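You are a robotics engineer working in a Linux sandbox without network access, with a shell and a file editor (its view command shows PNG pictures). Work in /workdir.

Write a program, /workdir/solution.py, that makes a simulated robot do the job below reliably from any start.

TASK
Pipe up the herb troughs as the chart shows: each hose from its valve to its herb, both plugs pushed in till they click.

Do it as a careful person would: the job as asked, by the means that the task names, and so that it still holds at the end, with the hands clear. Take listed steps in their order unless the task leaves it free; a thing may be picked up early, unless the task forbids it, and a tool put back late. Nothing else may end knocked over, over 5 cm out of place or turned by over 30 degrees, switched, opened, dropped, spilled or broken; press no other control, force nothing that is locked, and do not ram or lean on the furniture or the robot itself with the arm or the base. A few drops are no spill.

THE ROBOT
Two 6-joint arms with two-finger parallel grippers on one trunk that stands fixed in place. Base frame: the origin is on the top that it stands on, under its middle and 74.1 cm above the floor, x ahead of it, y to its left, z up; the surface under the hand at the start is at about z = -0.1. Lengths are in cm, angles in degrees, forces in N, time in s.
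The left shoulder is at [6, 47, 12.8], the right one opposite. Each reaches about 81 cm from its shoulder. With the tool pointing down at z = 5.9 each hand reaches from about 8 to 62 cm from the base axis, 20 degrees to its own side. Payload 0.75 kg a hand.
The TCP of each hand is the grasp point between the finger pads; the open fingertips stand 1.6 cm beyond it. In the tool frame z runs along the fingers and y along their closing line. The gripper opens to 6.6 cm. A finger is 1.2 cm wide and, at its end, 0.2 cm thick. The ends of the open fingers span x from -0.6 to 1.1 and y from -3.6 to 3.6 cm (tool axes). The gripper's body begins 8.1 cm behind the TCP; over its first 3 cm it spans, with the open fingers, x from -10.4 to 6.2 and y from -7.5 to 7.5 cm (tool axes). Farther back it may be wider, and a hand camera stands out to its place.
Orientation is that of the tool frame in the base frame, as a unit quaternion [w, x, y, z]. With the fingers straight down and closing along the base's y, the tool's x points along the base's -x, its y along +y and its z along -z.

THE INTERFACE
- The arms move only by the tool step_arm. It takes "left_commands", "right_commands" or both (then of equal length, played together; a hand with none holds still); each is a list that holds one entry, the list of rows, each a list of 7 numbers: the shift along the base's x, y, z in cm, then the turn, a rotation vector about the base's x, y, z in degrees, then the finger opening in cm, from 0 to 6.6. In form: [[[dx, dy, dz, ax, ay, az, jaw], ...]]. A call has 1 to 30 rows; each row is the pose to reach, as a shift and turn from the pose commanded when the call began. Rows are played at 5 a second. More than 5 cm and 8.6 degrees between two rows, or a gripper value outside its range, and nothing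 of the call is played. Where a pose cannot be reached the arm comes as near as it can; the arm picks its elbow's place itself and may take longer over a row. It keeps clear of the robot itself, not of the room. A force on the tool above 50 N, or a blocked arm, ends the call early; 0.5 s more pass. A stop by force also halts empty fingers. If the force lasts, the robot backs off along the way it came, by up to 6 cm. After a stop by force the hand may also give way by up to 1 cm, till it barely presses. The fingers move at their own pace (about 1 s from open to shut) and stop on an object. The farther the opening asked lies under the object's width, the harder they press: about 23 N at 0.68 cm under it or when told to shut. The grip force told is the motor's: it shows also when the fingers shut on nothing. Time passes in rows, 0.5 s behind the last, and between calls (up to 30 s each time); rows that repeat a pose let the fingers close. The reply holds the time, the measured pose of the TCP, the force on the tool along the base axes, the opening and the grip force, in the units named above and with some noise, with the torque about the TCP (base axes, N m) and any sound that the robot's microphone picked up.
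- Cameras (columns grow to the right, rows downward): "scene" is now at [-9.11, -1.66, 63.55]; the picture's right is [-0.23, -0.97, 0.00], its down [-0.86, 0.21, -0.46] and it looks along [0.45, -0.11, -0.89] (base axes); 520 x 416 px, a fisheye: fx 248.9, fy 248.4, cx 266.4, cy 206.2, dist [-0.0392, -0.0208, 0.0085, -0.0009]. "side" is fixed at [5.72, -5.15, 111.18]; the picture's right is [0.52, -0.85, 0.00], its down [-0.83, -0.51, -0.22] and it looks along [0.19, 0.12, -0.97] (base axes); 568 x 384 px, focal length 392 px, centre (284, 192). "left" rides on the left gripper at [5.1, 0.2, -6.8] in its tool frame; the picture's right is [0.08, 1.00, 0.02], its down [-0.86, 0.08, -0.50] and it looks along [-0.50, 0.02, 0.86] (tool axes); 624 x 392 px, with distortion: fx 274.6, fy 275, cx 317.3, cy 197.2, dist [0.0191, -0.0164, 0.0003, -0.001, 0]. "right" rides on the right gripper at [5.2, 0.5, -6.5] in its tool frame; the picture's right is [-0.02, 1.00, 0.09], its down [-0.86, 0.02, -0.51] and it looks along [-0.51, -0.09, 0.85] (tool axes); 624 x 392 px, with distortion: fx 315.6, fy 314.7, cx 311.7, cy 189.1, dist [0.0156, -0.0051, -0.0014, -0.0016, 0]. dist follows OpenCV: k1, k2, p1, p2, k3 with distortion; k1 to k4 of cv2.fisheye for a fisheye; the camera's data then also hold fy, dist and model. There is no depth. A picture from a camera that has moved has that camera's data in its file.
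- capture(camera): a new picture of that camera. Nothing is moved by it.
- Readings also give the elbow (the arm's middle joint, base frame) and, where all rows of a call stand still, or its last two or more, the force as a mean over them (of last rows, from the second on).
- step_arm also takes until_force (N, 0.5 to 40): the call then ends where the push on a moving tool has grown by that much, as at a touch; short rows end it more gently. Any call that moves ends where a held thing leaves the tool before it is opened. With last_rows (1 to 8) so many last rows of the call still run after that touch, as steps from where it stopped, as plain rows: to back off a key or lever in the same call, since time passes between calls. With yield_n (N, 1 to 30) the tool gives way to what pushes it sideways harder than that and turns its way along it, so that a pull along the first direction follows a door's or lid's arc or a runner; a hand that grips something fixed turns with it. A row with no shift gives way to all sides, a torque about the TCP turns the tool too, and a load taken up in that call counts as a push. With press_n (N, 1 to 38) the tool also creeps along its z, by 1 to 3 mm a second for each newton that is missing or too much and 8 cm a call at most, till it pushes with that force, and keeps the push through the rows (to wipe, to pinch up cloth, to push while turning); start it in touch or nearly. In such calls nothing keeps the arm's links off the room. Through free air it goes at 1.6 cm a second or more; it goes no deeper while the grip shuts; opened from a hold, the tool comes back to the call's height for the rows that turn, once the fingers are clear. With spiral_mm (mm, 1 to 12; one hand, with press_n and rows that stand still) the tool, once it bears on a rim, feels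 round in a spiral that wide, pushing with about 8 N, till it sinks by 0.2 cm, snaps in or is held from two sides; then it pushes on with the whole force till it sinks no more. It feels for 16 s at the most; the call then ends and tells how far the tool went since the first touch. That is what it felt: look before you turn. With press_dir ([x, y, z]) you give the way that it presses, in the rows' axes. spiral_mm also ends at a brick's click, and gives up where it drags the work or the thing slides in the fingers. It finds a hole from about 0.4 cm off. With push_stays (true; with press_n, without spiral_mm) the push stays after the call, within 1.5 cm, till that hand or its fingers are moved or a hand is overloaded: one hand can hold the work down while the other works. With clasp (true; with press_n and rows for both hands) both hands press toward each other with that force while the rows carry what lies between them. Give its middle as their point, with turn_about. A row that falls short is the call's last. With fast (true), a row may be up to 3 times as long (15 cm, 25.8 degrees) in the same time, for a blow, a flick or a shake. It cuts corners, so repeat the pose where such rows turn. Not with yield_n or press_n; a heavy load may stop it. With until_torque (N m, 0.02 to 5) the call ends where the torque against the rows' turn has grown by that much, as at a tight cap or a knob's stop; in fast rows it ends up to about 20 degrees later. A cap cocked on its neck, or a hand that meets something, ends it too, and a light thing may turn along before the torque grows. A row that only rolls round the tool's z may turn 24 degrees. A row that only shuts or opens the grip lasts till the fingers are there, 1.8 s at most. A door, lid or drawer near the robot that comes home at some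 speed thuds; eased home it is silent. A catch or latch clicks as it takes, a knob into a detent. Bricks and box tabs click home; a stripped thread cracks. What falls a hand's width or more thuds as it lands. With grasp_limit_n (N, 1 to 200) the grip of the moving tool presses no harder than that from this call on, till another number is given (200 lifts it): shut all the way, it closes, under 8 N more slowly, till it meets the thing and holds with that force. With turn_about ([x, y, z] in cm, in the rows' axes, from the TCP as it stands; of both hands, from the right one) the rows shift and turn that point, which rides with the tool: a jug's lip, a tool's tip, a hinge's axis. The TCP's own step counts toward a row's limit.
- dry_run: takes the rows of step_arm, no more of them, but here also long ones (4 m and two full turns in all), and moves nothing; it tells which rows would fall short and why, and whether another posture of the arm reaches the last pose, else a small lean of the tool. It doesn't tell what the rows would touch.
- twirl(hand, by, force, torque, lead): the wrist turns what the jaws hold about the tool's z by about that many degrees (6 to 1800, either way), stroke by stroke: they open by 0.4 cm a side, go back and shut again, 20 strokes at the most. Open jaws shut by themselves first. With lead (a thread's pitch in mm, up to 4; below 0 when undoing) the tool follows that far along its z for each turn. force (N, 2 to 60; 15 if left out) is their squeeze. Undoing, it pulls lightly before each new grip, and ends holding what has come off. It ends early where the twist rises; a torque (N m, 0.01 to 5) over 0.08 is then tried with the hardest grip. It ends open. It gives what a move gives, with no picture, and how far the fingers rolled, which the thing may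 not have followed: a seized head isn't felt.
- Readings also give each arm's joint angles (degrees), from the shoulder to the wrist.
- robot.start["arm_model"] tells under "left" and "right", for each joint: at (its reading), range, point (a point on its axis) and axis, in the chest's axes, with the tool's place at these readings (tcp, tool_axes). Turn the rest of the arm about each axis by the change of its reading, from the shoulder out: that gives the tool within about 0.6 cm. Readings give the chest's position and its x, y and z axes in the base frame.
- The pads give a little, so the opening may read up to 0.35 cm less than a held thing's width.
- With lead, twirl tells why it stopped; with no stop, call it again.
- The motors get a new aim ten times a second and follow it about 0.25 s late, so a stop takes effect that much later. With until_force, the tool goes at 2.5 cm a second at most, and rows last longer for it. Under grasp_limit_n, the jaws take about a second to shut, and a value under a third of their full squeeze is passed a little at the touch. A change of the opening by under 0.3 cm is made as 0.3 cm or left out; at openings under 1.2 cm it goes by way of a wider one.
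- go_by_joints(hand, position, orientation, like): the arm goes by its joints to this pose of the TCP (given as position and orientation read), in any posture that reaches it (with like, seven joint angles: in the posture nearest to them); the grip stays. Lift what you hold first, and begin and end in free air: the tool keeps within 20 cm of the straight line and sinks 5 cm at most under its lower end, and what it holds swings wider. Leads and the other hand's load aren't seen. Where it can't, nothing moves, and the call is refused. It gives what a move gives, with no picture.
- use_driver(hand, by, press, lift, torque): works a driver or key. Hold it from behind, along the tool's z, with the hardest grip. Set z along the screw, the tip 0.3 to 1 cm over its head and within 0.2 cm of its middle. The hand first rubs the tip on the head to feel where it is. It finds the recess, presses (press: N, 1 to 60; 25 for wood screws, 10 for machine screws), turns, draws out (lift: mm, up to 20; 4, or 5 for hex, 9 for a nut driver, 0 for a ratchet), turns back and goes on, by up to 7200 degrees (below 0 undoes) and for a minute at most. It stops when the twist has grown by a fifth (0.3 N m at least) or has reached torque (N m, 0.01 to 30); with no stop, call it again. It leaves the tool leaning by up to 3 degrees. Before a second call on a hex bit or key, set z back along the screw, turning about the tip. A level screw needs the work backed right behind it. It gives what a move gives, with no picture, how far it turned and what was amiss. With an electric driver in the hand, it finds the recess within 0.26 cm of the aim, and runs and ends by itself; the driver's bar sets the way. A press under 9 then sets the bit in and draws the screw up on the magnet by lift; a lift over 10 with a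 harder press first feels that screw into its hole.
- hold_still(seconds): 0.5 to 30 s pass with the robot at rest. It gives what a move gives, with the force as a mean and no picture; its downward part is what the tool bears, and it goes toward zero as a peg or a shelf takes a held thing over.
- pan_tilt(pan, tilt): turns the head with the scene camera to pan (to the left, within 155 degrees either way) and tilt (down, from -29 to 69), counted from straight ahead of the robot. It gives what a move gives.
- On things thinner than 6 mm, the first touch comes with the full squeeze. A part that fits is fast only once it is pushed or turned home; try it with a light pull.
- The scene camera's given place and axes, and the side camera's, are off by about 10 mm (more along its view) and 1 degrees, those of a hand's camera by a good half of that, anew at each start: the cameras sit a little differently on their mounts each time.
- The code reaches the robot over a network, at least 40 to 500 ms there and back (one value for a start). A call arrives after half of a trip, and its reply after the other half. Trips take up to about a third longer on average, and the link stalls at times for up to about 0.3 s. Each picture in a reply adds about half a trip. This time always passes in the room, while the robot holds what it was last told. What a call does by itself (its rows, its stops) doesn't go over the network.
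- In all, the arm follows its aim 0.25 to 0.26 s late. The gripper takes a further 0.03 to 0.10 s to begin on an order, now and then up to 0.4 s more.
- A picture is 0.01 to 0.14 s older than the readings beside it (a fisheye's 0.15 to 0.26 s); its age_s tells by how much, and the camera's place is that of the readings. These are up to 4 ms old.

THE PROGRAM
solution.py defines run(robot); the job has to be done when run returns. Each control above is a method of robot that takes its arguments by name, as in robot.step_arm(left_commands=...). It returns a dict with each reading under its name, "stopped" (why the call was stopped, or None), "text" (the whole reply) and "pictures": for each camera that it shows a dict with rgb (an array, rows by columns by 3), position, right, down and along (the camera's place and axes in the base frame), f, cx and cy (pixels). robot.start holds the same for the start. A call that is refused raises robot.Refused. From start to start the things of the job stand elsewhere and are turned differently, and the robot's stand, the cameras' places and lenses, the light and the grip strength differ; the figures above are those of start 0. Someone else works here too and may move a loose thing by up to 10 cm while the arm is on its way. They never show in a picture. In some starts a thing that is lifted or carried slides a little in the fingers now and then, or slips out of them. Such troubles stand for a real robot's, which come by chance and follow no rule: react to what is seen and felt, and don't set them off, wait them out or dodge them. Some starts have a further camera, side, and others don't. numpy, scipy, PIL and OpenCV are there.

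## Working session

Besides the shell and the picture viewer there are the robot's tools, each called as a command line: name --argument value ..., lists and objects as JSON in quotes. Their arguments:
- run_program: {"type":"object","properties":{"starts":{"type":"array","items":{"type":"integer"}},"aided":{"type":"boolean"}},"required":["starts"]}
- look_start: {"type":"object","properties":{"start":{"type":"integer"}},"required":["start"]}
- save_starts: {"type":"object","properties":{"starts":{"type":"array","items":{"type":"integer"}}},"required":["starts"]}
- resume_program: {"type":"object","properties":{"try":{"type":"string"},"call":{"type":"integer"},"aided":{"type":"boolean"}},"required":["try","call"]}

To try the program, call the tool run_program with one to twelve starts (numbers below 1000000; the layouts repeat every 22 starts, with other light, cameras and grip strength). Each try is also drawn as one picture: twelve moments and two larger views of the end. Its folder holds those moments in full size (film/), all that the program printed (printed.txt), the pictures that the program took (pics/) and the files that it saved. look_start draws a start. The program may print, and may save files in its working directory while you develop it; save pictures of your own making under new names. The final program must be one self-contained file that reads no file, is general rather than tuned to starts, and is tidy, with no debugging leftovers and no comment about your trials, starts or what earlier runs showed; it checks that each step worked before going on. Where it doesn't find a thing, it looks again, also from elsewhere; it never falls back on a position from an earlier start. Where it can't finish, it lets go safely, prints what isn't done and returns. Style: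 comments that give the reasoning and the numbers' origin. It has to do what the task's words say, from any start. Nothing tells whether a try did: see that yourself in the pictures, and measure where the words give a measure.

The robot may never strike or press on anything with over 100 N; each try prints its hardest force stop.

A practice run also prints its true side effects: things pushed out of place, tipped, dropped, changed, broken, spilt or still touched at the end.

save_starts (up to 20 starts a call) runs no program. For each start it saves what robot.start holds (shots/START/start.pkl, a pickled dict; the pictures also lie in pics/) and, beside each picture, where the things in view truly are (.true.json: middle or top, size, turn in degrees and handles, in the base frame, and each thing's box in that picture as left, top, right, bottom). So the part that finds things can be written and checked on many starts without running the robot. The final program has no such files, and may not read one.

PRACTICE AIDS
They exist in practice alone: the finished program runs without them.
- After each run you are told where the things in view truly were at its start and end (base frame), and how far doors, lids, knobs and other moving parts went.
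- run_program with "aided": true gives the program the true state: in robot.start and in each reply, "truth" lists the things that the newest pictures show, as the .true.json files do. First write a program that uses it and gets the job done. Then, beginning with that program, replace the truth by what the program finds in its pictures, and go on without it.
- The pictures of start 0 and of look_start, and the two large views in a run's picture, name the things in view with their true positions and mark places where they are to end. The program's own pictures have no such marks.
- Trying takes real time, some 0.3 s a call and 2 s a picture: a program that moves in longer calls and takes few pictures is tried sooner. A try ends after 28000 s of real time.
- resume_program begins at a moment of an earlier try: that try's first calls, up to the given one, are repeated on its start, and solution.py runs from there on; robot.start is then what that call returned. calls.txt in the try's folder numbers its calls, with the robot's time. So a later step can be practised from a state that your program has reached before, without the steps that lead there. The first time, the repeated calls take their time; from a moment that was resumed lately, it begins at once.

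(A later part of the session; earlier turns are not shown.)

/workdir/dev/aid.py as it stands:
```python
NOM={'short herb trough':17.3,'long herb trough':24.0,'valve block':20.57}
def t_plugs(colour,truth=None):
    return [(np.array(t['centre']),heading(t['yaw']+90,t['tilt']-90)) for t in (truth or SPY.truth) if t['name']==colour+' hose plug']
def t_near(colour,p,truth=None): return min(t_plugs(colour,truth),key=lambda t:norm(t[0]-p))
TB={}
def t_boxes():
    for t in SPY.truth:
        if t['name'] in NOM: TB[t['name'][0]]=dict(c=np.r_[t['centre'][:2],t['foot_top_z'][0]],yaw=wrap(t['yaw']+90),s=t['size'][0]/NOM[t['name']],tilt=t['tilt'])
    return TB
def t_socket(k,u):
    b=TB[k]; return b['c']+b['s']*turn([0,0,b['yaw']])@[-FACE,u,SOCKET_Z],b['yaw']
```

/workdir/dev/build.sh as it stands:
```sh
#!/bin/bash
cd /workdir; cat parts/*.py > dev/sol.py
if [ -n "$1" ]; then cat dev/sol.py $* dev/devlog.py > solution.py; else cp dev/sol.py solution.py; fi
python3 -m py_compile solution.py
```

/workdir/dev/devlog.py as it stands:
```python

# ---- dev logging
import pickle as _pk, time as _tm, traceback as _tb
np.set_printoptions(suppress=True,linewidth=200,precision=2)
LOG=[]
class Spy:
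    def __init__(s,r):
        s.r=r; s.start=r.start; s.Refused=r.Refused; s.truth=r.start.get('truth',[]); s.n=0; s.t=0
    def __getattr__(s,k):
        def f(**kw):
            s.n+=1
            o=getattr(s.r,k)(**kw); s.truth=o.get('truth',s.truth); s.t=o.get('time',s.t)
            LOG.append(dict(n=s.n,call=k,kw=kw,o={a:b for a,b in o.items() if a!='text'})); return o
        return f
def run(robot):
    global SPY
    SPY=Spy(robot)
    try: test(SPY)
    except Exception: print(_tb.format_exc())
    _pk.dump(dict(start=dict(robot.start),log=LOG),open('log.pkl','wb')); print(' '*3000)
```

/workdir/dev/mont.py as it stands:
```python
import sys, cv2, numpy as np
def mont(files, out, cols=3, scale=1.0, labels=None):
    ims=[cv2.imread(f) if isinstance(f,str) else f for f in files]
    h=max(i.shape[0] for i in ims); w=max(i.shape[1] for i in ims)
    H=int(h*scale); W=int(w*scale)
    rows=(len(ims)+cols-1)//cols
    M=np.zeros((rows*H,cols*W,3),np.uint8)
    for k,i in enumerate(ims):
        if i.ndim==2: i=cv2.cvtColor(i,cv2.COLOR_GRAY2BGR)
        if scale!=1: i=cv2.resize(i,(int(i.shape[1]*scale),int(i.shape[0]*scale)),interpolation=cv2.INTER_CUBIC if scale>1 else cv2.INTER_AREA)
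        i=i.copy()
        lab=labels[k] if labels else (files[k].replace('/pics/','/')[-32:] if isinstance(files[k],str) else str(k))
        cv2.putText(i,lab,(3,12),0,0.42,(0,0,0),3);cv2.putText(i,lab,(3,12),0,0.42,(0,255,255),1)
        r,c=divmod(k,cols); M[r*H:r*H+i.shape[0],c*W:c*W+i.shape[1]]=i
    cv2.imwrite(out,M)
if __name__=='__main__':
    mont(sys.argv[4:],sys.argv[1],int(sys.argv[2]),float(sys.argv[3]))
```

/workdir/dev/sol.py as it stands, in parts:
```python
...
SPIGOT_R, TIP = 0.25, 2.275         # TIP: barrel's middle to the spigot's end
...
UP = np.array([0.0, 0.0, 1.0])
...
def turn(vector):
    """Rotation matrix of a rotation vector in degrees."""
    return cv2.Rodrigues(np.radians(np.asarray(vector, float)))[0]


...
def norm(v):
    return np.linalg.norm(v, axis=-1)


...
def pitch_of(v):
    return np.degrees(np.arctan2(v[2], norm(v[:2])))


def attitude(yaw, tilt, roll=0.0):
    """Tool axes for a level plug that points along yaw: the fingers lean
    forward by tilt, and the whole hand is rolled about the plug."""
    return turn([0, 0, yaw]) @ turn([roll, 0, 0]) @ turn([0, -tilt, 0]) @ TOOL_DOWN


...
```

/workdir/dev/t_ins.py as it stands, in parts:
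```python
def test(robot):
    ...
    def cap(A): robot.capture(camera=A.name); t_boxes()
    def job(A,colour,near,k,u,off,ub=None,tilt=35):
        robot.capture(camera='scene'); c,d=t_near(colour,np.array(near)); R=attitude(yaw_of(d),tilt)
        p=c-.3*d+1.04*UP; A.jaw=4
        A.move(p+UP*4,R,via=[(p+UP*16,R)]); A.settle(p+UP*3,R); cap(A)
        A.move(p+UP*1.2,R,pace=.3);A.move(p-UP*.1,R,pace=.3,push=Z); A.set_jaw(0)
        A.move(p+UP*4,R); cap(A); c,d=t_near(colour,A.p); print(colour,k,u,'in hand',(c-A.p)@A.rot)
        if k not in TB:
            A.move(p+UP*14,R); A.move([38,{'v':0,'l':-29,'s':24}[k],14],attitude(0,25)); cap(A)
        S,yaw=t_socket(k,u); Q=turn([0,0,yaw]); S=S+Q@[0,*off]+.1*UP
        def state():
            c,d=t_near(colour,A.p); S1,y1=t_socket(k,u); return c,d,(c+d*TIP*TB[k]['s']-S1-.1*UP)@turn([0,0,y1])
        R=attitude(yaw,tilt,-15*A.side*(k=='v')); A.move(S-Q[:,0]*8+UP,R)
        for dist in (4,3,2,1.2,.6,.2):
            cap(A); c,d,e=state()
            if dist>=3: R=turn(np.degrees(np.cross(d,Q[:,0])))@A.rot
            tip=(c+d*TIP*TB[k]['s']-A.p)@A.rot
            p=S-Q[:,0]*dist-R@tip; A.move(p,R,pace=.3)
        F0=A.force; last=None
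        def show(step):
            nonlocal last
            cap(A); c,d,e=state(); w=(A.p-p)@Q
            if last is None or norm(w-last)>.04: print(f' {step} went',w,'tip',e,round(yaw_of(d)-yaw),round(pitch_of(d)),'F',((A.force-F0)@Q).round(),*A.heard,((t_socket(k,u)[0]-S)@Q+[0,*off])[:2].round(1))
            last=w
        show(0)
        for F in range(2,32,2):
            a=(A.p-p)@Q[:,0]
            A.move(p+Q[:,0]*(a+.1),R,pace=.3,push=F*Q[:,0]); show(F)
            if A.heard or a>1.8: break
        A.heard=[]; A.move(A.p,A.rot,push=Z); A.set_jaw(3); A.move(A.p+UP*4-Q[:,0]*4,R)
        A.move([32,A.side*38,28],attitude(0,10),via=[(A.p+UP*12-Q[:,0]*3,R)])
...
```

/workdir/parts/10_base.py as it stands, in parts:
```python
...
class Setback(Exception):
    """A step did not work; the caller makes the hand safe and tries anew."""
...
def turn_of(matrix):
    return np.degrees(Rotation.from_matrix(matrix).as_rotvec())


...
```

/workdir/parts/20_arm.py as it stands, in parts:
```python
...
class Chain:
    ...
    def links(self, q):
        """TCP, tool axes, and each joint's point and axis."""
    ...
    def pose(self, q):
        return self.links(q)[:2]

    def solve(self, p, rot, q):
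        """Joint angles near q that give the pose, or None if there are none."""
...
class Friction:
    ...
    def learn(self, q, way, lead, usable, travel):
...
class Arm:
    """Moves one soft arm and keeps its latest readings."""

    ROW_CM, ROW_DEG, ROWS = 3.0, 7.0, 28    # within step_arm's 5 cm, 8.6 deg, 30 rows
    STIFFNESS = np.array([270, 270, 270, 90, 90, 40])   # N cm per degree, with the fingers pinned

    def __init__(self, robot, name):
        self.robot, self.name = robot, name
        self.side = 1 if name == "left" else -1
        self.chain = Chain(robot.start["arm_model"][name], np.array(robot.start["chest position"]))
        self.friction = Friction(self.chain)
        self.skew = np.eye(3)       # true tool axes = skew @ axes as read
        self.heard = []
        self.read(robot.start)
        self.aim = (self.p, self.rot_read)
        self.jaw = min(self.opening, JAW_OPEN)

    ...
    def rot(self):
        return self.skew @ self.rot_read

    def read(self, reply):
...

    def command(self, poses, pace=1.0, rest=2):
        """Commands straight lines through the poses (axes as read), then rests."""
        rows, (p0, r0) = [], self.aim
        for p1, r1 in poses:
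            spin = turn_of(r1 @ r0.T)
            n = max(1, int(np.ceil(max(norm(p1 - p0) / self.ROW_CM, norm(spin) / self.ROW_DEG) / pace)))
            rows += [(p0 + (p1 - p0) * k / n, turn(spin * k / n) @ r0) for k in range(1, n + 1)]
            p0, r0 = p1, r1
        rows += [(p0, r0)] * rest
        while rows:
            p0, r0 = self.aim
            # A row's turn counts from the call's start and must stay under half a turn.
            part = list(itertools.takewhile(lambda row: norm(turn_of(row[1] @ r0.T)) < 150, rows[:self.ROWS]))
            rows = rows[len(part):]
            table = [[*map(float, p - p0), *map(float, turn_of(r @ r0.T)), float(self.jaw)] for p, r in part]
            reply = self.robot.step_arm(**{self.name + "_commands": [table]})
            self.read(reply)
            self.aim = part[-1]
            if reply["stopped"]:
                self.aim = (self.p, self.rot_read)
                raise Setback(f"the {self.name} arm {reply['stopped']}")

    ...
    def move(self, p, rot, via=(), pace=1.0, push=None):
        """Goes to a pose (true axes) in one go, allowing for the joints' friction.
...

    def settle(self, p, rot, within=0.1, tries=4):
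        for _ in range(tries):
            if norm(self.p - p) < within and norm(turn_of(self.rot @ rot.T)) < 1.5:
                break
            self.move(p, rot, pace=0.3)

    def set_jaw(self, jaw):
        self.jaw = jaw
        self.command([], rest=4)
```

```bash
cd /workdir && for f in runs/015_start*; do sed 's/ \+$//; s/  */ /g' $f/printed.txt ; done
```

```text
orange l -7.59 in hand [0.05 0.3 1.29]
 0 went [ 0.01 -0. 0.03] tip [-0.15 0.01 0.07] 0 1 F [0. 0. 0.] [0. 0.]
 2 went [0.17 0.05 0.01] tip [0.05 0.05 0.03] 0 0 F [-4. -1. -0.] [0. 0.]
 4 went [ 0.26 0.08 -0.01] tip [0.05 0.01 0.03] -1 0 F [1. 4. 2.] [0. 0.]
 6 went [ 0.43 0.05 -0.04] tip [ 0.26 -0.01 -0.07] 0 0 F [-5. -2. -2.] [0. 0.]
 8 went [ 0.54 0.07 -0.05] tip [ 0.36 -0.03 0.03] -1 0 F [-9. -3. -1.] [0. 0.]
 10 went [0.81 0.03 0.05] tip [ 0.55 0. -0.06] -1 -2 F [-13. -6. -3.] [0.1 0. ]
 14 went [ 1.16 -0.08 -0. ] tip [ 0.63 0.01 -0.02] -1 -1 F [-12. -3. -0.] [ 0.4 -0.1]
 16 went [ 2.15 -0.1 0.16] tip [0.69 0. 0.14] -1 -2 F [-4. -4. -8.] [ 1.3 -0.2]
 18 went [ 3.41 -0.16 0.45] tip [ 0.56 -0.1 0.3 ] 0 -3 F [-5. -3. -9.] [ 2.7 -0.1]
blue v 0 in hand [ 0.3 -0.79 1.05]
 0 went [-0.03 -0.01 -0.03] tip [-0.19 0. 0.03] 0 0 F [0. 0. 0.] [0. 0.]
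 2 went [0.15 0.05 0.03] tip [0.01 0. 0.13] 0 0 F [-3. 0. -0.] [0. 0.]
 4 went [ 0.29 -0.03 -0.05] tip [ 0.11 -0.1 0.03] 0 0 F [-5. 2. -1.] [0. 0.]
 6 went [ 0.45 -0.01 -0.1 ] tip [0.31 0. 0.03] 0 0 F [ 10. -24. -2.] [ 0. -0.1]
 8 went [ 0.58 0.02 -0.1 ] tip [0.41 0. 0.03] 0 0 F [-6. -3. -2.] [0. 0.]
 10 went [ 1.29 0.32 -0.12] tip [0.4 0.03 0.03] 0 0 F [-7. -1. -3.] [0.7 0.3]
 12 went [ 2.26 0.7 -0.12] tip [ 0.5 -0.02 -0.03] 0 1 F [-7. 1. -4.] [1.6 0.7]
 14 went [ 3.69 0.98 -0.15] tip [ 0.59 0.05 -0.03] 1 1 F [-7. 2. -5.] [3. 1.]
red s -4.28 in hand [ 0.24 -0.85 1.29]
 0 went [ 0.02 -0.04 0.06] tip [-0.16 0.01 0.02] 0 0 F [0. 0. 0.] [0. 0.]
 2 went [ 0.17 -0.02 -0.02] tip [ 0.04 -0.02 0.02] 0 0 F [ 7. -11. 3.] [0. 0.]
 4 went [ 0.3 -0.07 -0.03] tip [ 0.14 -0.03 0.02] 0 0 F [-4. 2. -2.] [0. 0.]
 6 went [ 0.34 -0.09 -0.04] tip [ 0.24 -0.05 0.02] 0 0 F [-7. 3. -1.] [0. 0.]
 8 went [ 0.56 -0.09 0.02] tip [ 0.43 -0.07 0.02] 0 0 F [-2. -6. -8.] [0. 0.]
 10 went [ 0.72 -0.11 -0.04] tip [ 0.53 -0.09 0.02] 0 0 F [-15. 6. -1.] [0. 0.]
 12 went [ 0.78 -0.12 0.07] tip [ 0.63 -0.1 0.12] 0 0 F [-11. -4. -7.] [0. 0.]
 14 went [ 1.19 -0.08 -0.03] tip [ 1.04 -0.06 0.02] 0 0 F [-6. -9. -1.] snap [0. 0.]

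orange l -7.59 in hand [-0.08 0.34 1.35]
 0 went [-0.03 0.07 -0. ] tip [-0.25 -0.01 0.03] 0 0 F [0. 0. 0.] [0. 0.]
 2 went [0.19 0.12 0.08] tip [-0.05 0.03 0.03] 0 0 F [ 1. 1. -1.] [0. 0.]
 4 went [0.23 0.09 0.05] tip [0.05 0.05 0.03] 0 0 F [-5. -0. -1.] [0. 0.]
 6 went [ 0.43 0.08 -0. ] tip [ 0.26 -0.01 0.03] 0 0 F [-6. -1. -3.] [0. 0.]
 8 went [ 0.61 0.07 -0.01] tip [0.36 0.01 0.03] 0 0 F [-11. -0. -3.] [0. 0.]
 10 went [ 0.76 0.11 -0. ] tip [0.56 0.04 0.03] 0 0 F [-16. -4. -2.] [0. 0.]
 12 went [ 0.93 0.11 -0.01] tip [ 0.67 -0.04 0.03] 0 0 F [-17. -3. -1.] [0. 0.]
 14 went [ 1.27 0. -0.01] tip [0.83 0.09 0.03] 0 0 F [-13. -3. -5.] snap [ 0.3 -0.2]
blue v 0 in hand [ 0.33 -0.82 0.96]
 0 went [-0.02 -0.08 0.22] tip [-0.19 -0.1 0.23] 0 0 F [0. 0. 0.] [0. 0.]
 2 went [0.16 0. 0.07] tip [0.01 0. 0.13] 0 0 F [ 9. -17. 2.] [0. 0.]
 6 went [ 0.35 -0.03 -0.01] tip [0.21 0. 0.03] 0 0 F [-5. -2. -1.] [0. 0.]
 8 went [ 0.61 -0.05 -0.01] tip [ 0.41 -0.1 0.03] 0 0 F [-9. 2. -2.] [0. 0.]
 10 went [ 0.77 -0.07 -0.01] tip [0.51 0. 0.03] 0 0 F [-14. 5. -2.] [ 0.1 -0.1]
 12 went [ 0.82 -0.07 -0.01] tip [ 0.61 -0.1 0.03] 0 0 F [-9. -6. 0.] [0.1 0. ]
 14 went [ 1.26 0.12 -0.04] tip [ 0.61 -0.07 0.03] 0 0 F [-15. 1. -3.] [0.5 0.2]
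 16 went [ 2.11 0.41 -0.07] tip [ 0.7 0. -0.07] 1 0 F [-13. 0. -6.] [1.3 0.5]
 18 went [ 3.11 0.41 -0.09] tip [ 0.8 0. -0.03] 1 1 F [-13. 2. -6.] [2.2 0.5]
red s -4.28 in hand [-0.04 -0.88 1.33]
 0 went [-0.14 -0.01 -0.06] tip [-0.36 0.04 -0.04] 0 1 F [0. 0. 0.] [0. 0.]
 2 went [0.12 0.15 0. ] tip [-0.13 0.21 0.06] 0 1 F [-1. -0. -0.] [0. 0.]
 4 went [ 0.29 -0.08 0.03] tip [ 0.04 -0.02 0.06] 0 1 F [-5. 1. -1.] [0. 0.]
 6 went [ 0.38 -0.06 -0.01] tip [ 0.14 -0.03 0.02] 0 0 F [ 1. -10. -5.] [0. 0.]
 10 went [ 0.58 -0.04 0.02] tip [ 0.33 -0.1 0.02] -1 0 F [ -1. -11. -7.] [0. 0.]
 12 went [ 0.76 -0.08 0.04] tip [ 0.53 -0.13 -0.02] -1 -1 F [-15. 4. -3.] [0. 0.]
 14 went [ 0.97 -0.09 0.04] tip [ 0.74 -0.06 -0.02] -1 -1 F [-16. 2. -0.] [0. 0.]
 16 went [ 1.24 -0.11 0.02] tip [ 1.04 -0.06 -0.02] 0 -1 F [-22. 6. -1.] snap [0. 0.]

orange l -7.59 in hand [-0.01 0.34 1.3 ]
 0 went [ 0.01 -0.04 0.04] tip [-0.13 -0.09 0.03] 0 0 F [0. 0. 0.] [0. 0.]
 2 went [0.2 0.05 0.05] tip [-0.05 0.03 0.03] 0 0 F [-3. -1. -1.] [0. 0.]
 4 went [ 0.33 0.09 -0.03] tip [0.14 0.07 0.03] 0 0 F [-5. -2. 0.] [0. 0.]
 6 went [ 0.43 0.1 -0. ] tip [0.24 0.08 0.03] 0 0 F [ -3. 2. -10.] [0. 0.]
 8 went [0.66 0.11 0.01] tip [0.46 0.02 0.03] 0 0 F [-12. -5. -3.] [0. 0.]
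 12 went [ 0.92 0.1 -0.02] tip [0.75 0.08 0.03] 0 0 F [-16. -3. -3.] [0. 0.]
 14 went [ 1.28 0.03 -0. ] tip [ 0.99 -0.08 0.03] 0 0 F [-18. -7. -5.] snap [0.1 0. ]
blue v 0 in hand [ 0.3 -0.83 1.01]
 0 went [ 0.07 -0.1 0.2 ] tip [-0.09 -0.1 0.23] 0 0 F [0. 0. 0.] [0. 0.]
 2 went [ 0.22 -0.07 0.04] tip [ 0.01 -0.1 0.07] 0 1 F [ 8. -13. 3.] [0. 0.]
 4 went [ 0.32 -0.03 -0. ] tip [0.11 0. 0.03] 0 0 F [-3. -1. -1.] [0. 0.]
 6 went [ 0.44 -0.03 -0.03] tip [0.21 0. 0.03] 0 0 F [ 10. -22. -3.] [0. 0.]
 8 went [ 0.59 -0.02 0.01] tip [ 0.4 0. -0.05] 0 -2 F [-8. 2. -2.] [0. 0.]
 10 went [ 0.69 -0.01 0.03] tip [ 0.5 0. -0.05] 0 -2 F [-12. 5. -2.] [0. 0.]
 12 went [ 0.88 -0.05 0.02] tip [ 0.7 0. -0.05] 0 -2 F [-16. 7. -2.] [0. 0.]
 14 went [ 1.11 -0.03 0.01] tip [ 0.9 0. -0.05] 0 -2 F [-16. 3. -1.] snap [0. 0.]
red s -4.28 in hand [ 0.26 -0.88 1.25]
 0 went [-0. 0.01 -0.06] tip [-0.26 -0.02 -0.08] -1 0 F [0. 0. 0.] [0. 0.]
 2 went [ 0.22 -0. 0.11] tip [-0.06 -0.04 0.12] -1 0 F [-1. 2. -1.] [0. 0.]
 4 went [ 0.29 -0.06 0.06] tip [ 0.04 -0.06 0.02] -1 0 F [-6. 3. -2.] [0. 0.]
 6 went [ 0.42 -0.08 0.02] tip [ 0.14 -0.07 0.02] -1 0 F [-8. 4. -3.] [0. 0.]
 8 went [ 0.57 -0.05 -0.04] tip [ 0.33 -0.1 0.02] -1 0 F [-3. -5. -0.] [0. 0.]
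 10 went [ 0.77 -0.09 0. ] tip [ 0.53 -0.13 0.02] -1 0 F [-14. 5. -2.] [0. 0.]
 12 went [ 0.89 -0.1 0. ] tip [ 0.65 -0.04 0.02] -1 0 F [-6. -9. -5.] [0. 0.]
 14 went [ 1.24 -0.08 0. ] tip [ 0.94 -0.04 0.02] 0 0 F [-18. 5. -3.] snap [0. 0.]
```

```bash
cd /workdir
cat > dev/lay.py <<'E'
import json,glob,pickle,numpy as np
LAY={}
for s in range(40):
    L=LAY.setdefault(s%22,dict(B={},P={}))
    for f in glob.glob(f'/workdir/shots/{s}/pics/*.true.json'):
        for t in json.load(open(f))['things']:
            if 'plug' not in t['name']: L['B'][t['name'][0] if 'chart' not in t['name'] else 'c']=(np.array(t['centre']),(t['yaw']+270)%360-180,t['size'])
            elif 'drip' not in t['name'] and s<22: L['P'][tuple(t['centre'])]=(t['name'].split()[0],(t['yaw']+270)%360-180)
if __name__=='__main__':
  for s,L in LAY.items():
    o=''
    for k,(c,y,size) in sorted(L['B'].items()):
        o+=f' {k}({c[0]:.0f},{c[1]:.0f};{y:.0f})'
        if k in 'sl':
            a=np.radians(y); R=np.array([[np.cos(a),-np.sin(a)],[np.sin(a),np.cos(a)]]); sh=np.array([6,47 if k=='l' else -47])
            l=(sh-c[:2])@R; n=np.clip(l,[-4.4,-size[0]/2+.4],[4.4,size[0]/2-.4]); o+=f'd{np.linalg.norm(l-n):.0f}'
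    print(s,o)
E
python3 dev/lay.py
```

```text
0  s(43,21;-61)d68
1  s(45,28;4)d76
2  l(52,-29;-11)d77
3  l(51,-27;-9)d75 s(47,27;-14)d76
4  s(48,25;27)d75
5  l(49,-25;42)d72 s(49,24;6)d73
6  s(55,24;-25)d77 v(52,-0;-5)
7  l(53,-18;-13)d70 s(50,30;-27)d80
8  s(53,22;1)d74 v(51,-0;4)
9  l(51,-32;20)d79 s(53,23;9)d76
10  l(52,-26;23)d74
11  v(50,2;-24)
12  l(45,-32;10)d75 v(51,-2;1)
13  s(44,27;-2)d74
14  v(48,-2;-12)
15  l(48,-20;31)d68
16  s(50,25;3)d75 v(48,-3;2)
17  l(44,-25;2)d69 s(52,24;-20)d76
18  v(49,3;4)
19  l(51,-23;-20)d73
20  v(47,1;8)
21  s(57,26;-30)d81
```

```bash
cd /workdir && python3 - <<'E'
s=open('dev/t_ins.py').read()
a=s.index("        for dist in (4,3,2")
s=s[:a]+'''        for mode,amt in modes:
            cap(A); S,yaw=t_socket(k,u); Q=turn([0,0,yaw]); S=S+.1*UP; X=Q[:,0]
            for dist in (3.5,3,2,1.2,.6,.2):
                cap(A); c,d,e=state()
                if dist>=3: R=turn(np.degrees(np.cross(d,X)))@A.rot
                tip=(c+d*TIP*TB[k]['s']-A.p)@A.rot
                p=S-X*dist-R@tip; A.move(p,R,pace=.3)
            out=f' {mode} {amt}: '; T0=p+R@tip
            for i,F in enumerate([2,4,6,7,8,9,10,11,12,13,14,15,16,17,18,20,22]):
                a=(A.p+A.rot@tip-T0)@X; R1=R; V=0
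                if mode=='down' and F>=6: V=amt*(F-4)
                if mode in('roll','yaw','pitch') and F>=6: R1=turn({'roll':X,'yaw':UP,'pitch':Q[:,1]}[mode]*amt*(-1)**i)@R
                A.move(T0+X*(a+.1)-R1@tip,R1,pace=.5,push=F*X-V*UP); cap(A); c,d,e=state(); slid=(t_socket(k,u)[0]-S)@X
                if F>=6: out+=f'{F}:{e[0]:.2f}/{slid:.1f}/{pitch_of(d):.0f} '
                if A.heard or slid>.45: break
            print(out,*A.heard); A.heard=[]
            for F in range(4,40,4):
                A.move(A.p-X*.2,R,push=-F*X-F*.4*UP); cap(A)
                if state()[2][0]<0 or (t_socket(k,u)[0]-S)@X<-1.5: break
            if state()[2][0]>0: print('stuck',F); break
            A.heard=[]
        A.heard=[]; A.move(A.p,A.rot,push=Z); A.set_jaw(3); A.move(A.p+UP*4-Q[:,0]*4,R)
        A.move([32,A.side*38,28],attitude(0,10),via=[(A.p+UP*12-Q[:,0]*3,R)])
    modes=[('none',0),('pitch',4),('yaw',4),('roll',10),('down',.6),('down',1.2),('down',2)]
    job(arms[1],'orange',[30,-50,0],'l',-7.59,(0.,0))
    job(arms[0],'blue',[39,14,0],'v',0,(0.,0.0),-5.7)
    modes=[('none',0),('down',.6),('down',1.2),('down',2),('roll',10)]
    job(arms[0],'red',[30,50,0],'v',7.62,(0,0.))
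    job(arms[1],'yellow',[33,-5,0],'l',7.59,(0.,0))
'''
open('dev/t_ins2.py','w').write(s)
E
dev/build.sh dev/aid.py dev/t_ins2.py
```

```text
(no output)
```

run_program --starts '[24]' --aided true

```text
start 24: the program ran to its end; ended at 445 s after 504 calls; force stops 0; side effects: none; picture: runs/016_start24/film.png
truly, at the start (base frame, cm): drip hose with red plugs middle [15.0, 21.9, -0.2]; red hose plug middle [26.4, 28.2, 0.0], turned -84.0 degrees; red hose plug middle [27.1, 15.8, 0.1], turned -100.0 degrees; drip hose with blue plugs middle [26.5, 14.4, -0.3]; blue hose plug middle [36.8, 18.5, 0.0], turned -91.0 degrees; blue hose plug middle [39.1, 14.4, 0.0], turned -69.0 degrees; drip hose with yellow plugs middle [23.2, 3.3, -0.3]; yellow hose plug middle [35.9, 5.2, 0.0], turned -107.0 degrees; yellow hose plug middle [33.4, -4.7, 0.0], turned -105.0 degrees; drip hose with white plugs middle [27.8, -24.6, -0.2]; white hose plug middle [33.0, -11.9, 0.0], turned -48.0 degrees; white hose plug middle [42.9, -26.9, 0.0], turned -71.0 degrees; drip hose with orange plugs middle [25.5, -38.7, -0.3]; orange hose plug middle [32.2, -25.9, 0.0], turned -54.0 degrees; orange hose plug middle [39.4, -41.0, 0.0], turned -71.0 degrees; long herb trough middle [51.7, -29.0, 6.0], turned -101.0 degrees
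truly, at the end (base frame, cm): drip hose with red plugs middle [36.3, 9.9, -0.2]; red hose plug middle [49.2, 9.2, 0.0], turned -116.0 degrees; red hose plug middle [44.6, 0.1, 0.0], turned -122.0 degrees; drip hose with blue plugs middle [34.4, 7.4, 0.7]; blue hose plug middle [35.6, 23.5, 0.0], turned -28.0 degrees; blue hose plug middle [50.2, 2.2, 3.9], turned -96.0 degrees; drip hose with yellow plugs middle [31.3, -11.1, -0.2]; yellow hose plug middle [36.8, 2.3, 0.0], turned -65.0 degrees; yellow hose plug middle [46.3, -15.6, 0.0], turned -85.0 degrees; drip hose with white plugs middle [27.8, -24.6, -0.2]; white hose plug middle [33.0, -11.9, 0.0], turned -48.0 degrees; white hose plug middle [42.9, -26.9, 0.0], turned -71.0 degrees; drip hose with orange plugs middle [27.9, -35.1, 0.7]; orange hose plug middle [30.4, -22.8, 0.0], turned -39.0 degrees; orange hose plug middle [43.0, -36.1, 3.8], turned -109.0 degrees; long herb trough middle [51.9, -31.2, 6.0], turned -111.0 degrees
```

```bash
cd /workdir && for f in runs/016_start*; do sed 's/ \+$//; s/  */ /g' $f/printed.txt ; done
```

```text
orange l -7.59 in hand [0.01 0.37 1.26]
 none 0: 6:0.36/0.0/0 7:0.55/0.0/0 8:0.67/0.1/0 9:0.73/0.3/-1 10:0.71/0.6/-1
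 pitch 4: 6:0.32/0.0/-4 7:0.55/0.1/3 8:0.60/0.9/-4
stuck 16
blue v 0 in hand [ 0.17 -0.84 1.08]
 none 0: 6:0.11/0.0/0 7:0.31/0.0/0 8:0.41/0.0/0 9:0.51/0.2/0 10:0.50/1.0/0
 pitch 4: 6:0.40/0.0/-4 7:0.50/0.1/4 8:0.60/0.9/-3
stuck 16
red v 7.62 in hand [ 0.16 -0.84 1.29]
 none 0: 6:0.03/0.2/0 7:0.19/0.6/0
 down 0.6: 6:0.39/0.1/0 7:0.45/0.4/1 8:0.41/0.8/1
 down 1.2: 6:0.40/0.0/0 7:0.50/0.0/0 8:0.47/0.2/0 9:0.57/0.2/2 10:0.56/0.2/5 11:0.56/0.2/5 12:0.56/0.2/5 13:0.56/0.3/5 14:0.56/0.3/5 15:0.56/0.3/5 16:0.56/0.3/5 17:0.56/0.3/5 18:0.55/0.3/7 20:0.55/0.3/7 22:0.50/0.6/7
 down 2: 6:0.26/0.1/3 7:0.37/0.1/3 8:0.37/0.1/3 9:0.37/0.1/3 10:0.37/0.1/3 11:0.37/0.1/3 12:0.36/0.1/4 13:0.36/0.1/6 14:0.32/0.1/12 15:0.26/0.1/17 16:0.26/0.1/17 17:0.24/0.1/19 18:0.24/0.1/19 20:0.22/0.1/20 22:0.22/0.1/20
 roll 10: 6:0.42/0.3/0 7:0.47/0.7/5
yellow l 7.59 in hand [0.16 1.11 0.99]
 none 0: 6:-0.01/0.4/0 7:0.05/0.7/-1
 down 0.6: 6:0.29/0.0/0 7:0.27/0.3/0 8:0.37/0.4/0 9:0.30/0.7/0
 down 1.2: 6:0.12/0.0/0 7:0.18/0.1/0 8:0.27/0.3/0 9:0.16/0.9/1
 down 2: 6:0.01/0.1/0 7:0.11/0.1/0 8:0.01/0.2/1 9:0.17/0.3/2 10:0.07/0.5/2
 roll 10: 6:0.10/0.3/1 7:0.17/1.0/-1
```

```bash
cd /workdir && python3 - <<'E'
s=open('dev/t_ins.py').read()
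a=s.index("        for dist in (4,3,2")
s=s[:a]+'''        cap(A); S,yaw=t_socket(k,u); Q=turn([0,0,yaw]); S=S+.1*UP; X=Q[:,0]
        for dist in (3.5,3,2,1.2,.6,.2):
            cap(A); c,d,e=state()
            if dist>=3: R=turn(np.degrees(np.cross(d,X)))@A.rot
            tip=(c+d*TIP*TB[k]['s']-A.p)@A.rot
            p=S-X*dist-R@tip; A.move(p,R,pace=.3)
        out=' '; T0=p+R@tip
        for F in np.arange(2,18):
            a=(A.p+A.rot@tip-T0)@X
            A.move(T0+X*(a+.1)-R@tip,R,pace=.5,push=F*X); cap(A); c,d,e=state(); slid=(t_socket(k,u)[0]-S)@X
            if F>=4: out+=f'{F}:{e[0]:.2f}/{slid:.1f}/{pitch_of(d):.0f} '
            if A.heard or slid>.15: break
        print(out,e,*A.heard)
        p0,r0=A.aim; tp=p0+r0@(A.rot.T@(c+d*TIP-A.p)*[1,0,1])
        for mode,amt in modes:
            if A.heard: break
            out=f' {mode} {amt}: '
            for i in range(6):
                ax={'roll':X,'yaw':UP,'pitch':Q[:,1]}[mode]; P=[]
                for sg in (1,-1,1,-1,0):
                    W=turn(ax*amt*sg); P.append((tp+W@(p0-tp),W@r0))
                A.command(P); cap(A); c,d,e=state(); slid=(t_socket(k,u)[0]-S)@X
                out+=f'{e[0]:.2f}/{slid:.1f}/{pitch_of(d):.0f} '; p0=p0+X*.08; tp=tp+X*.08
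                if A.heard: break
            print(out,*A.heard)
        A.heard=[]; A.move(A.p,A.rot,push=Z); A.set_jaw(3); A.move(A.p+UP*4-Q[:,0]*4,R)
        A.move([32,A.side*38,28],attitude(0,10),via=[(A.p+UP*12-Q[:,0]*3,R)])
    modes=[('roll',15),('yaw',3),('pitch',3)]
    job(arms[1],'yellow',[33,-5,0],'l',7.59,(0.,0))
    job(arms[1],'orange',[30,-50,0],'l',-7.59,(0.,0))
    job(arms[0],'red',[30,50,0],'v',7.62,(0,0.))
    job(arms[0],'blue',[39,14,0],'v',0,(0.,0.0),-5.7)
    A=arms[1]; A.jaw=0; A.move([38,-29,14],attitude(0,25)); robot.capture(camera='right'); b=t_boxes()['l']; Q=turn([0,0,b['yaw']]); R=attitude(b['yaw']+90,0)
    for x in (-2.8,-4.5):
        p=b['c']+b['s']*Q@[x,-4,9.2]+UP*1.6; A.move(p+UP*3,R,via=[(p+UP*8,R)]); F=A.force[2]; out=''
        for z in np.arange(1,-4,-.4):
            A.move(p+UP*z,R,pace=.3,push=Z); out+=f'{z:.1f}:{(A.p-p)[2]:.2f} '
            if A.force[2]>F+12: break
        print(out); robot.capture(camera='right'); A.move(p+UP*8,R); robot.capture(camera='right')
'''
open('dev/t_ins2.py','w').write(s)
E
dev/build.sh dev/aid.py dev/t_ins2.py
```

```text
(no output)
```

run_program --starts '[24]' --aided true

```text
start 24: the program ran to its end; ended at 315 s after 245 calls; force stops 0; side effects: none; picture: runs/017_start24/film.png
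truly, at the start (base frame, cm): drip hose with red plugs middle [15.0, 21.9, -0.2]; red hose plug middle [26.4, 28.2, 0.0], turned -84.0 degrees; red hose plug middle [27.1, 15.8, 0.1], turned -100.0 degrees; drip hose with blue plugs middle [26.5, 14.4, -0.3]; blue hose plug middle [36.8, 18.5, 0.0], turned -91.0 degrees; blue hose plug middle [39.1, 14.4, 0.0], turned -69.0 degrees; drip hose with yellow plugs middle [23.2, 3.3, -0.3]; yellow hose plug middle [35.9, 5.2, 0.0], turned -107.0 degrees; yellow hose plug middle [33.4, -4.7, 0.0], turned -105.0 degrees; drip hose with white plugs middle [27.8, -24.6, -0.2]; white hose plug middle [33.0, -11.9, 0.0], turned -48.0 degrees; white hose plug middle [42.9, -26.9, 0.0], turned -71.0 degrees; drip hose with orange plugs middle [25.5, -38.7, -0.3]; orange hose plug middle [32.2, -25.9, 0.0], turned -54.0 degrees; orange hose plug middle [39.4, -41.0, 0.0], turned -71.0 degrees; long herb trough middle [51.7, -29.0, 6.0], turned -101.0 degrees
truly, at the end (base frame, cm): drip hose with red plugs middle [41.0, -4.3, 0.4]; red hose plug middle [43.5, 6.7, 0.1], turned -23.0 degrees; red hose plug middle [33.9, 3.5, 0.4], turned 50.0 degrees; drip hose with blue plugs middle [35.0, 7.7, 0.4]; blue hose plug middle [40.4, 21.6, 0.0], turned -47.0 degrees; blue hose plug middle [49.5, 1.6, 3.9], turned -95.0 degrees; drip hose with yellow plugs middle [34.9, -15.8, 0.9]; yellow hose plug middle [45.6, -11.5, 0.0], turned -95.0 degrees; yellow hose plug middle [47.5, -20.3, 3.9], turned -100.0 degrees; drip hose with white plugs middle [27.8, -24.7, -0.2]; white hose plug middle [33.6, -12.6, 0.0], turned -53.0 degrees; white hose plug middle [42.9, -26.9, 0.0], turned -71.0 degrees; drip hose with orange plugs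 middle [28.8, -34.8, 0.7]; orange hose plug middle [30.4, -22.4, 0.0], turned -43.0 degrees; orange hose plug middle [44.7, -35.5, 3.9], turned -101.0 degrees; long herb trough middle [52.0, -29.0, 6.0], turned -101.0 degrees
```

```bash
cd /workdir && for f in runs/017_start*; do sed 's/ \+$//; s/  */ /g' $f/printed.txt ; done; python3 dev/mont.py view/a.png 2 1 $(ls runs/017_start24/pics/*_right.png | sort -V | tail -4)
```

```text
yellow l 7.59 in hand [0.32 1.08 1.02]
 4:0.19/0.0/0 5:0.40/0.0/-1 6:0.40/0.0/0 7:0.50/0.0/0 8:0.50/0.0/0 9:0.46/0.2/0 [ 0.46 -0.01 0.03]
 roll 15: 0.88/0.2/2 0.97/0.2/0 snap
orange l -7.59 in hand [0.1 0.29 1.17]
 4:0.38/0.0/0 5:0.47/0.0/0 6:0.49/0.0/0 7:0.59/0.0/0 8:0.69/0.0/0 9:0.67/0.3/0 [ 0.67 -0.08 -0.07]
 roll 15: 1.08/0.4/1 snap
red v 7.62 in hand [ 0.27 -0.89 1.22]
 4:0.07/0.2/0 [ 0.07 -0.02 0.03]
 roll 15: -0.18/0.7/2 -0.08/0.7/3 -0.09/0.7/5 -0.13/0.9/6 -0.24/1.0/7 -0.14/1.0/8
 yaw 3: -0.13/1.0/8 -0.13/1.0/8 -0.27/1.3/8 -0.16/1.3/8 -0.16/1.3/8 -0.17/1.4/8
 pitch 3: -0.31/1.6/8 -0.21/1.7/8 -0.30/1.8/8 -0.45/1.9/8 -0.34/2.0/9 -0.35/2.0/9
blue v 0 in hand [ 0.3 -0.86 1.02]
 4:0.16/0.1/0 5:0.37/0.1/0 6:0.47/0.2/0 [0.47 0.06 0.03]
 roll 15: 0.68/0.4/2 0.77/0.5/3 0.87/0.4/3 snap
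1.0:0.98 0.6:0.68 0.2:0.22 -0.2:-0.10 -0.6:-0.50 -1.0:-0.79 -1.4:-0.81
1.0:1.46 0.6:0.99 0.2:0.81 -0.2:0.55 -0.6:0.16 -1.0:-0.03 -1.4:-0.04
```

View /workdir/view/a.png

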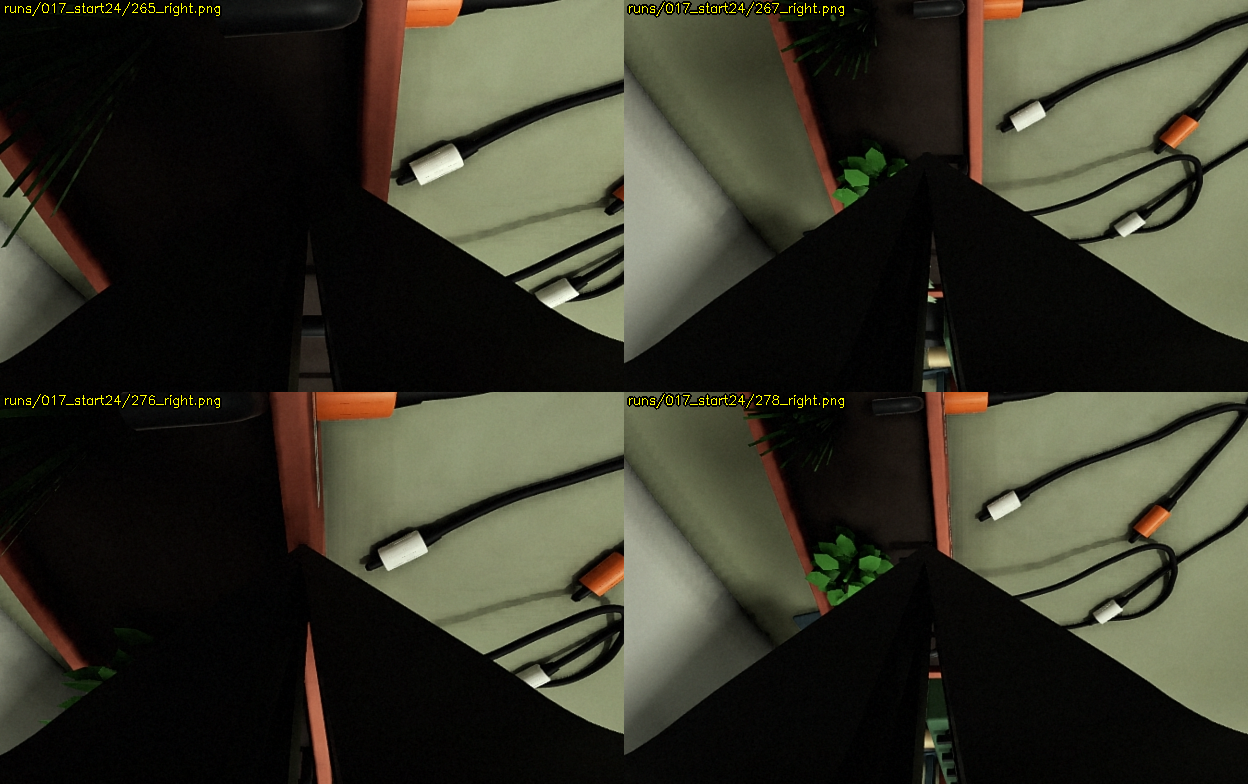

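```bash
cd /workdir
python3 - <<'E'
s=open('parts/20_arm.py').read()
a=s.index("    def command(self"); b=s.index("    def settle(")
s=s[:a]+'''    def command(self, poses, rest=2):
        """Commands straight lines through the poses (axes as read), then rests."""
        rows = between([self.aim, *poses], self.ROW_CM, self.ROW_DEG)
        rows += [(rows or [self.aim])[-1]] * rest
        while rows:
            p0, r0 = self.aim
            # A row's turn counts from the call's start and must stay under half a turn.
            part = list(itertools.takewhile(lambda row: norm(turn_of(row[1] @ r0.T)) < 150, rows[:self.ROWS]))
            rows = rows[len(part):]
            table = [[*map(float, p - p0), *map(float, turn_of(r @ r0.T)), float(self.jaw)] for p, r in part]
            reply = self.robot.step_arm(**{self.name + "_commands": [table]})
            self.read(reply)
            self.aim = part[-1]
            if reply["stopped"]:
                self.aim = (self.p, self.rot_read)
                raise Setback(f"the {self.name} arm {reply['stopped']}")

    def anchor(self):
        """Sets the commanded pose to a known one: step_arm only takes changes."""
        x, y, z, w = Rotation.from_matrix(self.aim[1]).as_quat()
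        like = np.insert(self.q, 2, 0.0)
        self.read(self.robot.go_by_joints(hand=self.name, position=self.aim[0].tolist(),
                                          orientation=[w, x, y, z], like=like.tolist()))

    def move(self, p, rot, via=(), pace=1.0, push=None):
        """Goes to a pose (true axes), allowing for the joints' friction.
        push is a force (N) to exert meanwhile. It is None in free air, and only
        such moves tell anything about the friction."""
        rows, start, q = [], self.q, self.q
        for point, axes in between([(self.p, self.rot), *via, (p, rot)], 3.0 * pace, 6.0 * pace):
            before, q = q, self.chain.solve(point, self.skew.T @ axes, q)
            if q is None:
                raise Setback(f"a pose is out of the {self.name} arm's reach")
            self.way = np.where(abs(q - before) < 0.03, self.way, np.sign(q - before))
            lead = self.friction.lead(q, self.way)
            if push is not None:
                # Just aiming deeper would push away from the shoulder, as the arm is
                # seven times stiffer that way than across; so each joint gets its share.
                tcp, _, points, joint_axes = self.chain.links(q)
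                lead += np.cross(joint_axes, tcp - points) @ push / self.STIFFNESS
            rows.append(self.chain.pose(q + lead))
        self.command(rows)
        if push is None:
            seen = q + lead - self.q
            usable = (self.way * (self.q - start) > 0.1) | (self.way * (seen - lead) > 0)
            self.friction.learn(self.q, self.way, seen, usable, abs(q - start)[:3].max())

'''+s[b:]
s=s.replace("3.0, 7.0, 28 ","4.8, 8.3, 30 ").replace("        self.heard = []\n","        self.way = np.zeros(6)      # the way each joint was last turned\n        self.heard = []\n")
open('parts/20_arm.py','w').write(s)
s=open('parts/10_base.py').read()
s=s.rstrip()+'''


def between(poses, cm, degrees):
    """Poses after the first, on straight lines through the others, at most that far apart."""
    steps = []
    for (p0, r0), (p1, r1) in zip(poses, poses[1:]):
        shift, spin = np.subtract(p1, p0), turn_of(r1 @ r0.T)
        n = max(1, int(np.ceil(max(norm(shift) / cm, norm(spin) / degrees))))
        steps += [(p0 + shift * k / n, turn(spin * k / n) @ r0) for k in range(1, n + 1)]
    return steps


'''
open('parts/10_base.py','w').write(s)
s=open('dev/t_ins.py').read()
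a=s.index("        for dist in (4,3,2")
s=s[:a]+'''        cap(A); S,yaw=t_socket(k,u); Q=turn([0,0,yaw]); S=S+.1*UP+Q@[0,*off]; X=Q[:,0]
        for dist in (3.5,3,2,1.2,.6,.2):
            cap(A); c,d,e=state()
            if dist>=3: R=turn(np.degrees(np.cross(d,X)))@A.rot
            tip=(c+d*TIP*TB[k]['s']-A.p)@A.rot
            p=S-X*dist-R@tip; A.move(p,R,pace=.3)
        cap(A); print(' want',off,'got',state()[2],'ctl',(A.p-p)@Q)
        out=' '; tip=tip*[1,0,1]; T0=p+R@tip+.2*X
        for a in np.arange(0,1.9,.15):
            amp=6 if a<.35 else 15
            via=[(T0+X*a-turn(X*amp*sg)@R@tip,turn(X*amp*sg)@R) for sg in (1,-1)]
            A.move(T0+X*a-R@tip,R,via=via,push=min(4,10*a)*X); cap(A); c,d,e=state(); slid=(t_socket(k,u)[0]-S)@X
            out+=f'{a:.2f}:{e[0]:.2f}/{slid:.1f}/{pitch_of(d):.0f} '
            if A.heard or a>.7 and e[0]<.12: break
        print(out,e,*A.heard)
        A.heard=[]; A.move(A.p,A.rot,push=Z); A.set_jaw(3); A.move(A.p+UP*4-Q[:,0]*4,R)
        A.move([32,A.side*38,28],attitude(0,10),via=[(A.p+UP*12-Q[:,0]*3,R)])
    job(arms[1],'yellow',[33,-5,0],'l',7.59,(0.15,0))
    job(arms[1],'orange',[30,-50,0],'l',-7.59,(0.,0.15))
    job(arms[1],'orange',[30,-10,0],'v',-7.62,(0,0.))
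    job(arms[0],'red',[30,50,0],'s',-4.28,(0,-0.2))
    job(arms[0],'red',[20,0,0],'v',7.62,(0,0.))
    job(arms[0],'blue',[39,14,0],'v',0,(0.12,0.0))
'''
open('dev/t_ins2.py','w').write(s)
E
dev/build.sh dev/aid.py dev/t_ins2.py
```

```text
(no output)
```

run_program --starts '[24,46]' --aided true

```text
start 24: the program ran to its end; ended at 408 s after 299 calls; force stops 0; side effects: none; picture: runs/018_start24/film.png
truly, at the start (base frame, cm): drip hose with red plugs middle [15.0, 21.9, -0.2]; red hose plug middle [26.4, 28.2, 0.0], turned -84.0 degrees; red hose plug middle [27.1, 15.8, 0.1], turned -100.0 degrees; drip hose with blue plugs middle [26.5, 14.4, -0.3]; blue hose plug middle [36.8, 18.5, 0.0], turned -91.0 degrees; blue hose plug middle [39.1, 14.4, 0.0], turned -69.0 degrees; drip hose with yellow plugs middle [23.2, 3.3, -0.3]; yellow hose plug middle [35.9, 5.2, 0.0], turned -107.0 degrees; yellow hose plug middle [33.4, -4.7, 0.0], turned -105.0 degrees; drip hose with white plugs middle [27.8, -24.6, -0.2]; white hose plug middle [33.0, -11.9, 0.0], turned -48.0 degrees; white hose plug middle [42.9, -26.9, 0.0], turned -71.0 degrees; drip hose with orange plugs middle [25.5, -38.7, -0.3]; orange hose plug middle [32.2, -25.9, 0.0], turned -54.0 degrees; orange hose plug middle [39.4, -41.0, 0.0], turned -71.0 degrees; long herb trough middle [51.7, -29.0, 6.0], turned -101.0 degrees
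truly, at the end (base frame, cm): drip hose with red plugs middle [38.6, 9.1, 2.3]; red hose plug middle [48.2, 18.4, 3.9], turned -80.0 degrees; red hose plug middle [49.8, 8.7, 3.9], turned -86.0 degrees; drip hose with blue plugs middle [35.6, 8.2, 0.8]; blue hose plug middle [41.4, 22.3, 0.0], turned -48.0 degrees; blue hose plug middle [50.0, 1.1, 3.9], turned -91.0 degrees; drip hose with yellow plugs middle [32.3, -14.2, 0.7]; yellow hose plug middle [36.7, 0.1, 0.0], turned -43.0 degrees; yellow hose plug middle [47.4, -20.2, 3.9], turned -101.0 degrees; drip hose with white plugs middle [29.0, -22.7, 0.6]; white hose plug middle [33.1, -11.9, 0.0], turned -50.0 degrees; white hose plug middle [43.3, -19.1, 0.2], turned -52.0 degrees; drip hose with orange plugs middle [37.5, -19.8, 2.3]; orange hose plug middle [49.8, -6.7, 3.9], turned -89.0 degrees; orange hose plug middle [44.3, -35.3, 3.9], turned -104.0 degrees; long herb trough middle [51.8, -29.0, 6.0], turned -102.0 degrees

start 46: the program ran to its end; ended at 363 s after 272 calls; force stops 0; side effects: none; picture: runs/018_start46/film.png
truly, at the start (base frame, cm): drip hose with red plugs middle [14.9, 21.9, -0.2]; red hose plug middle [26.4, 28.2, 0.0], turned -84.0 degrees; red hose plug middle [26.7, 14.5, 0.1], turned -111.0 degrees; drip hose with blue plugs middle [26.4, 14.4, -0.3]; blue hose plug middle [36.7, 18.5, 0.0], turned -90.0 degrees; blue hose plug middle [39.1, 14.4, 0.0], turned -69.0 degrees; drip hose with yellow plugs middle [23.2, 3.3, -0.3]; yellow hose plug middle [35.9, 5.2, 0.0], turned -107.0 degrees; yellow hose plug middle [33.4, -4.7, 0.0], turned -104.0 degrees; drip hose with white plugs middle [27.4, -25.1, -0.2]; white hose plug middle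 [32.3, -12.8, 0.0], turned -51.0 degrees; white hose plug middle [42.9, -26.9, 0.0], turned -71.0 degrees; drip hose with orange plugs middle [25.5, -38.7, -0.3]; orange hose plug middle [32.3, -25.9, 0.0], turned -54.0 degrees; orange hose plug middle [39.3, -41.0, 0.0], turned -71.0 degrees; valve block middle [53.9, 0.4, 4.1], turned -90.0 degrees
truly, at the end (base frame, cm): drip hose with red plugs middle [38.0, 8.6, 2.6]; red hose plug middle [48.3, 18.4, 3.9], turned -80.0 degrees; red hose plug middle [47.8, 8.1, 3.9], turned -88.0 degrees; drip hose with blue plugs middle [32.6, 6.4, 0.8]; blue hose plug middle [37.7, 19.4, 0.0], turned -54.0 degrees; blue hose plug middle [47.9, 0.5, 3.9], turned -90.0 degrees; drip hose with yellow plugs middle [31.3, -20.0, 1.1]; yellow hose plug middle [33.3, -8.0, 0.0], turned -45.0 degrees; yellow hose plug middle [47.3, -20.3, 3.9], turned -100.0 degrees; drip hose with white plugs middle [27.6, -24.3, 0.1]; white hose plug middle [32.3, -12.7, 0.0], turned -50.0 degrees; white hose plug middle [43.2, -25.7, 0.2], turned -78.0 degrees; drip hose with orange plugs middle [36.4, -20.6, 1.5]; orange hose plug middle [47.8, -7.3, 3.9], turned -88.0 degrees; orange hose plug middle [44.2, -35.3, 3.9], turned -102.0 degrees; long herb trough middle [51.7, -29.0, 6.0], turned -101.0 degrees
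```

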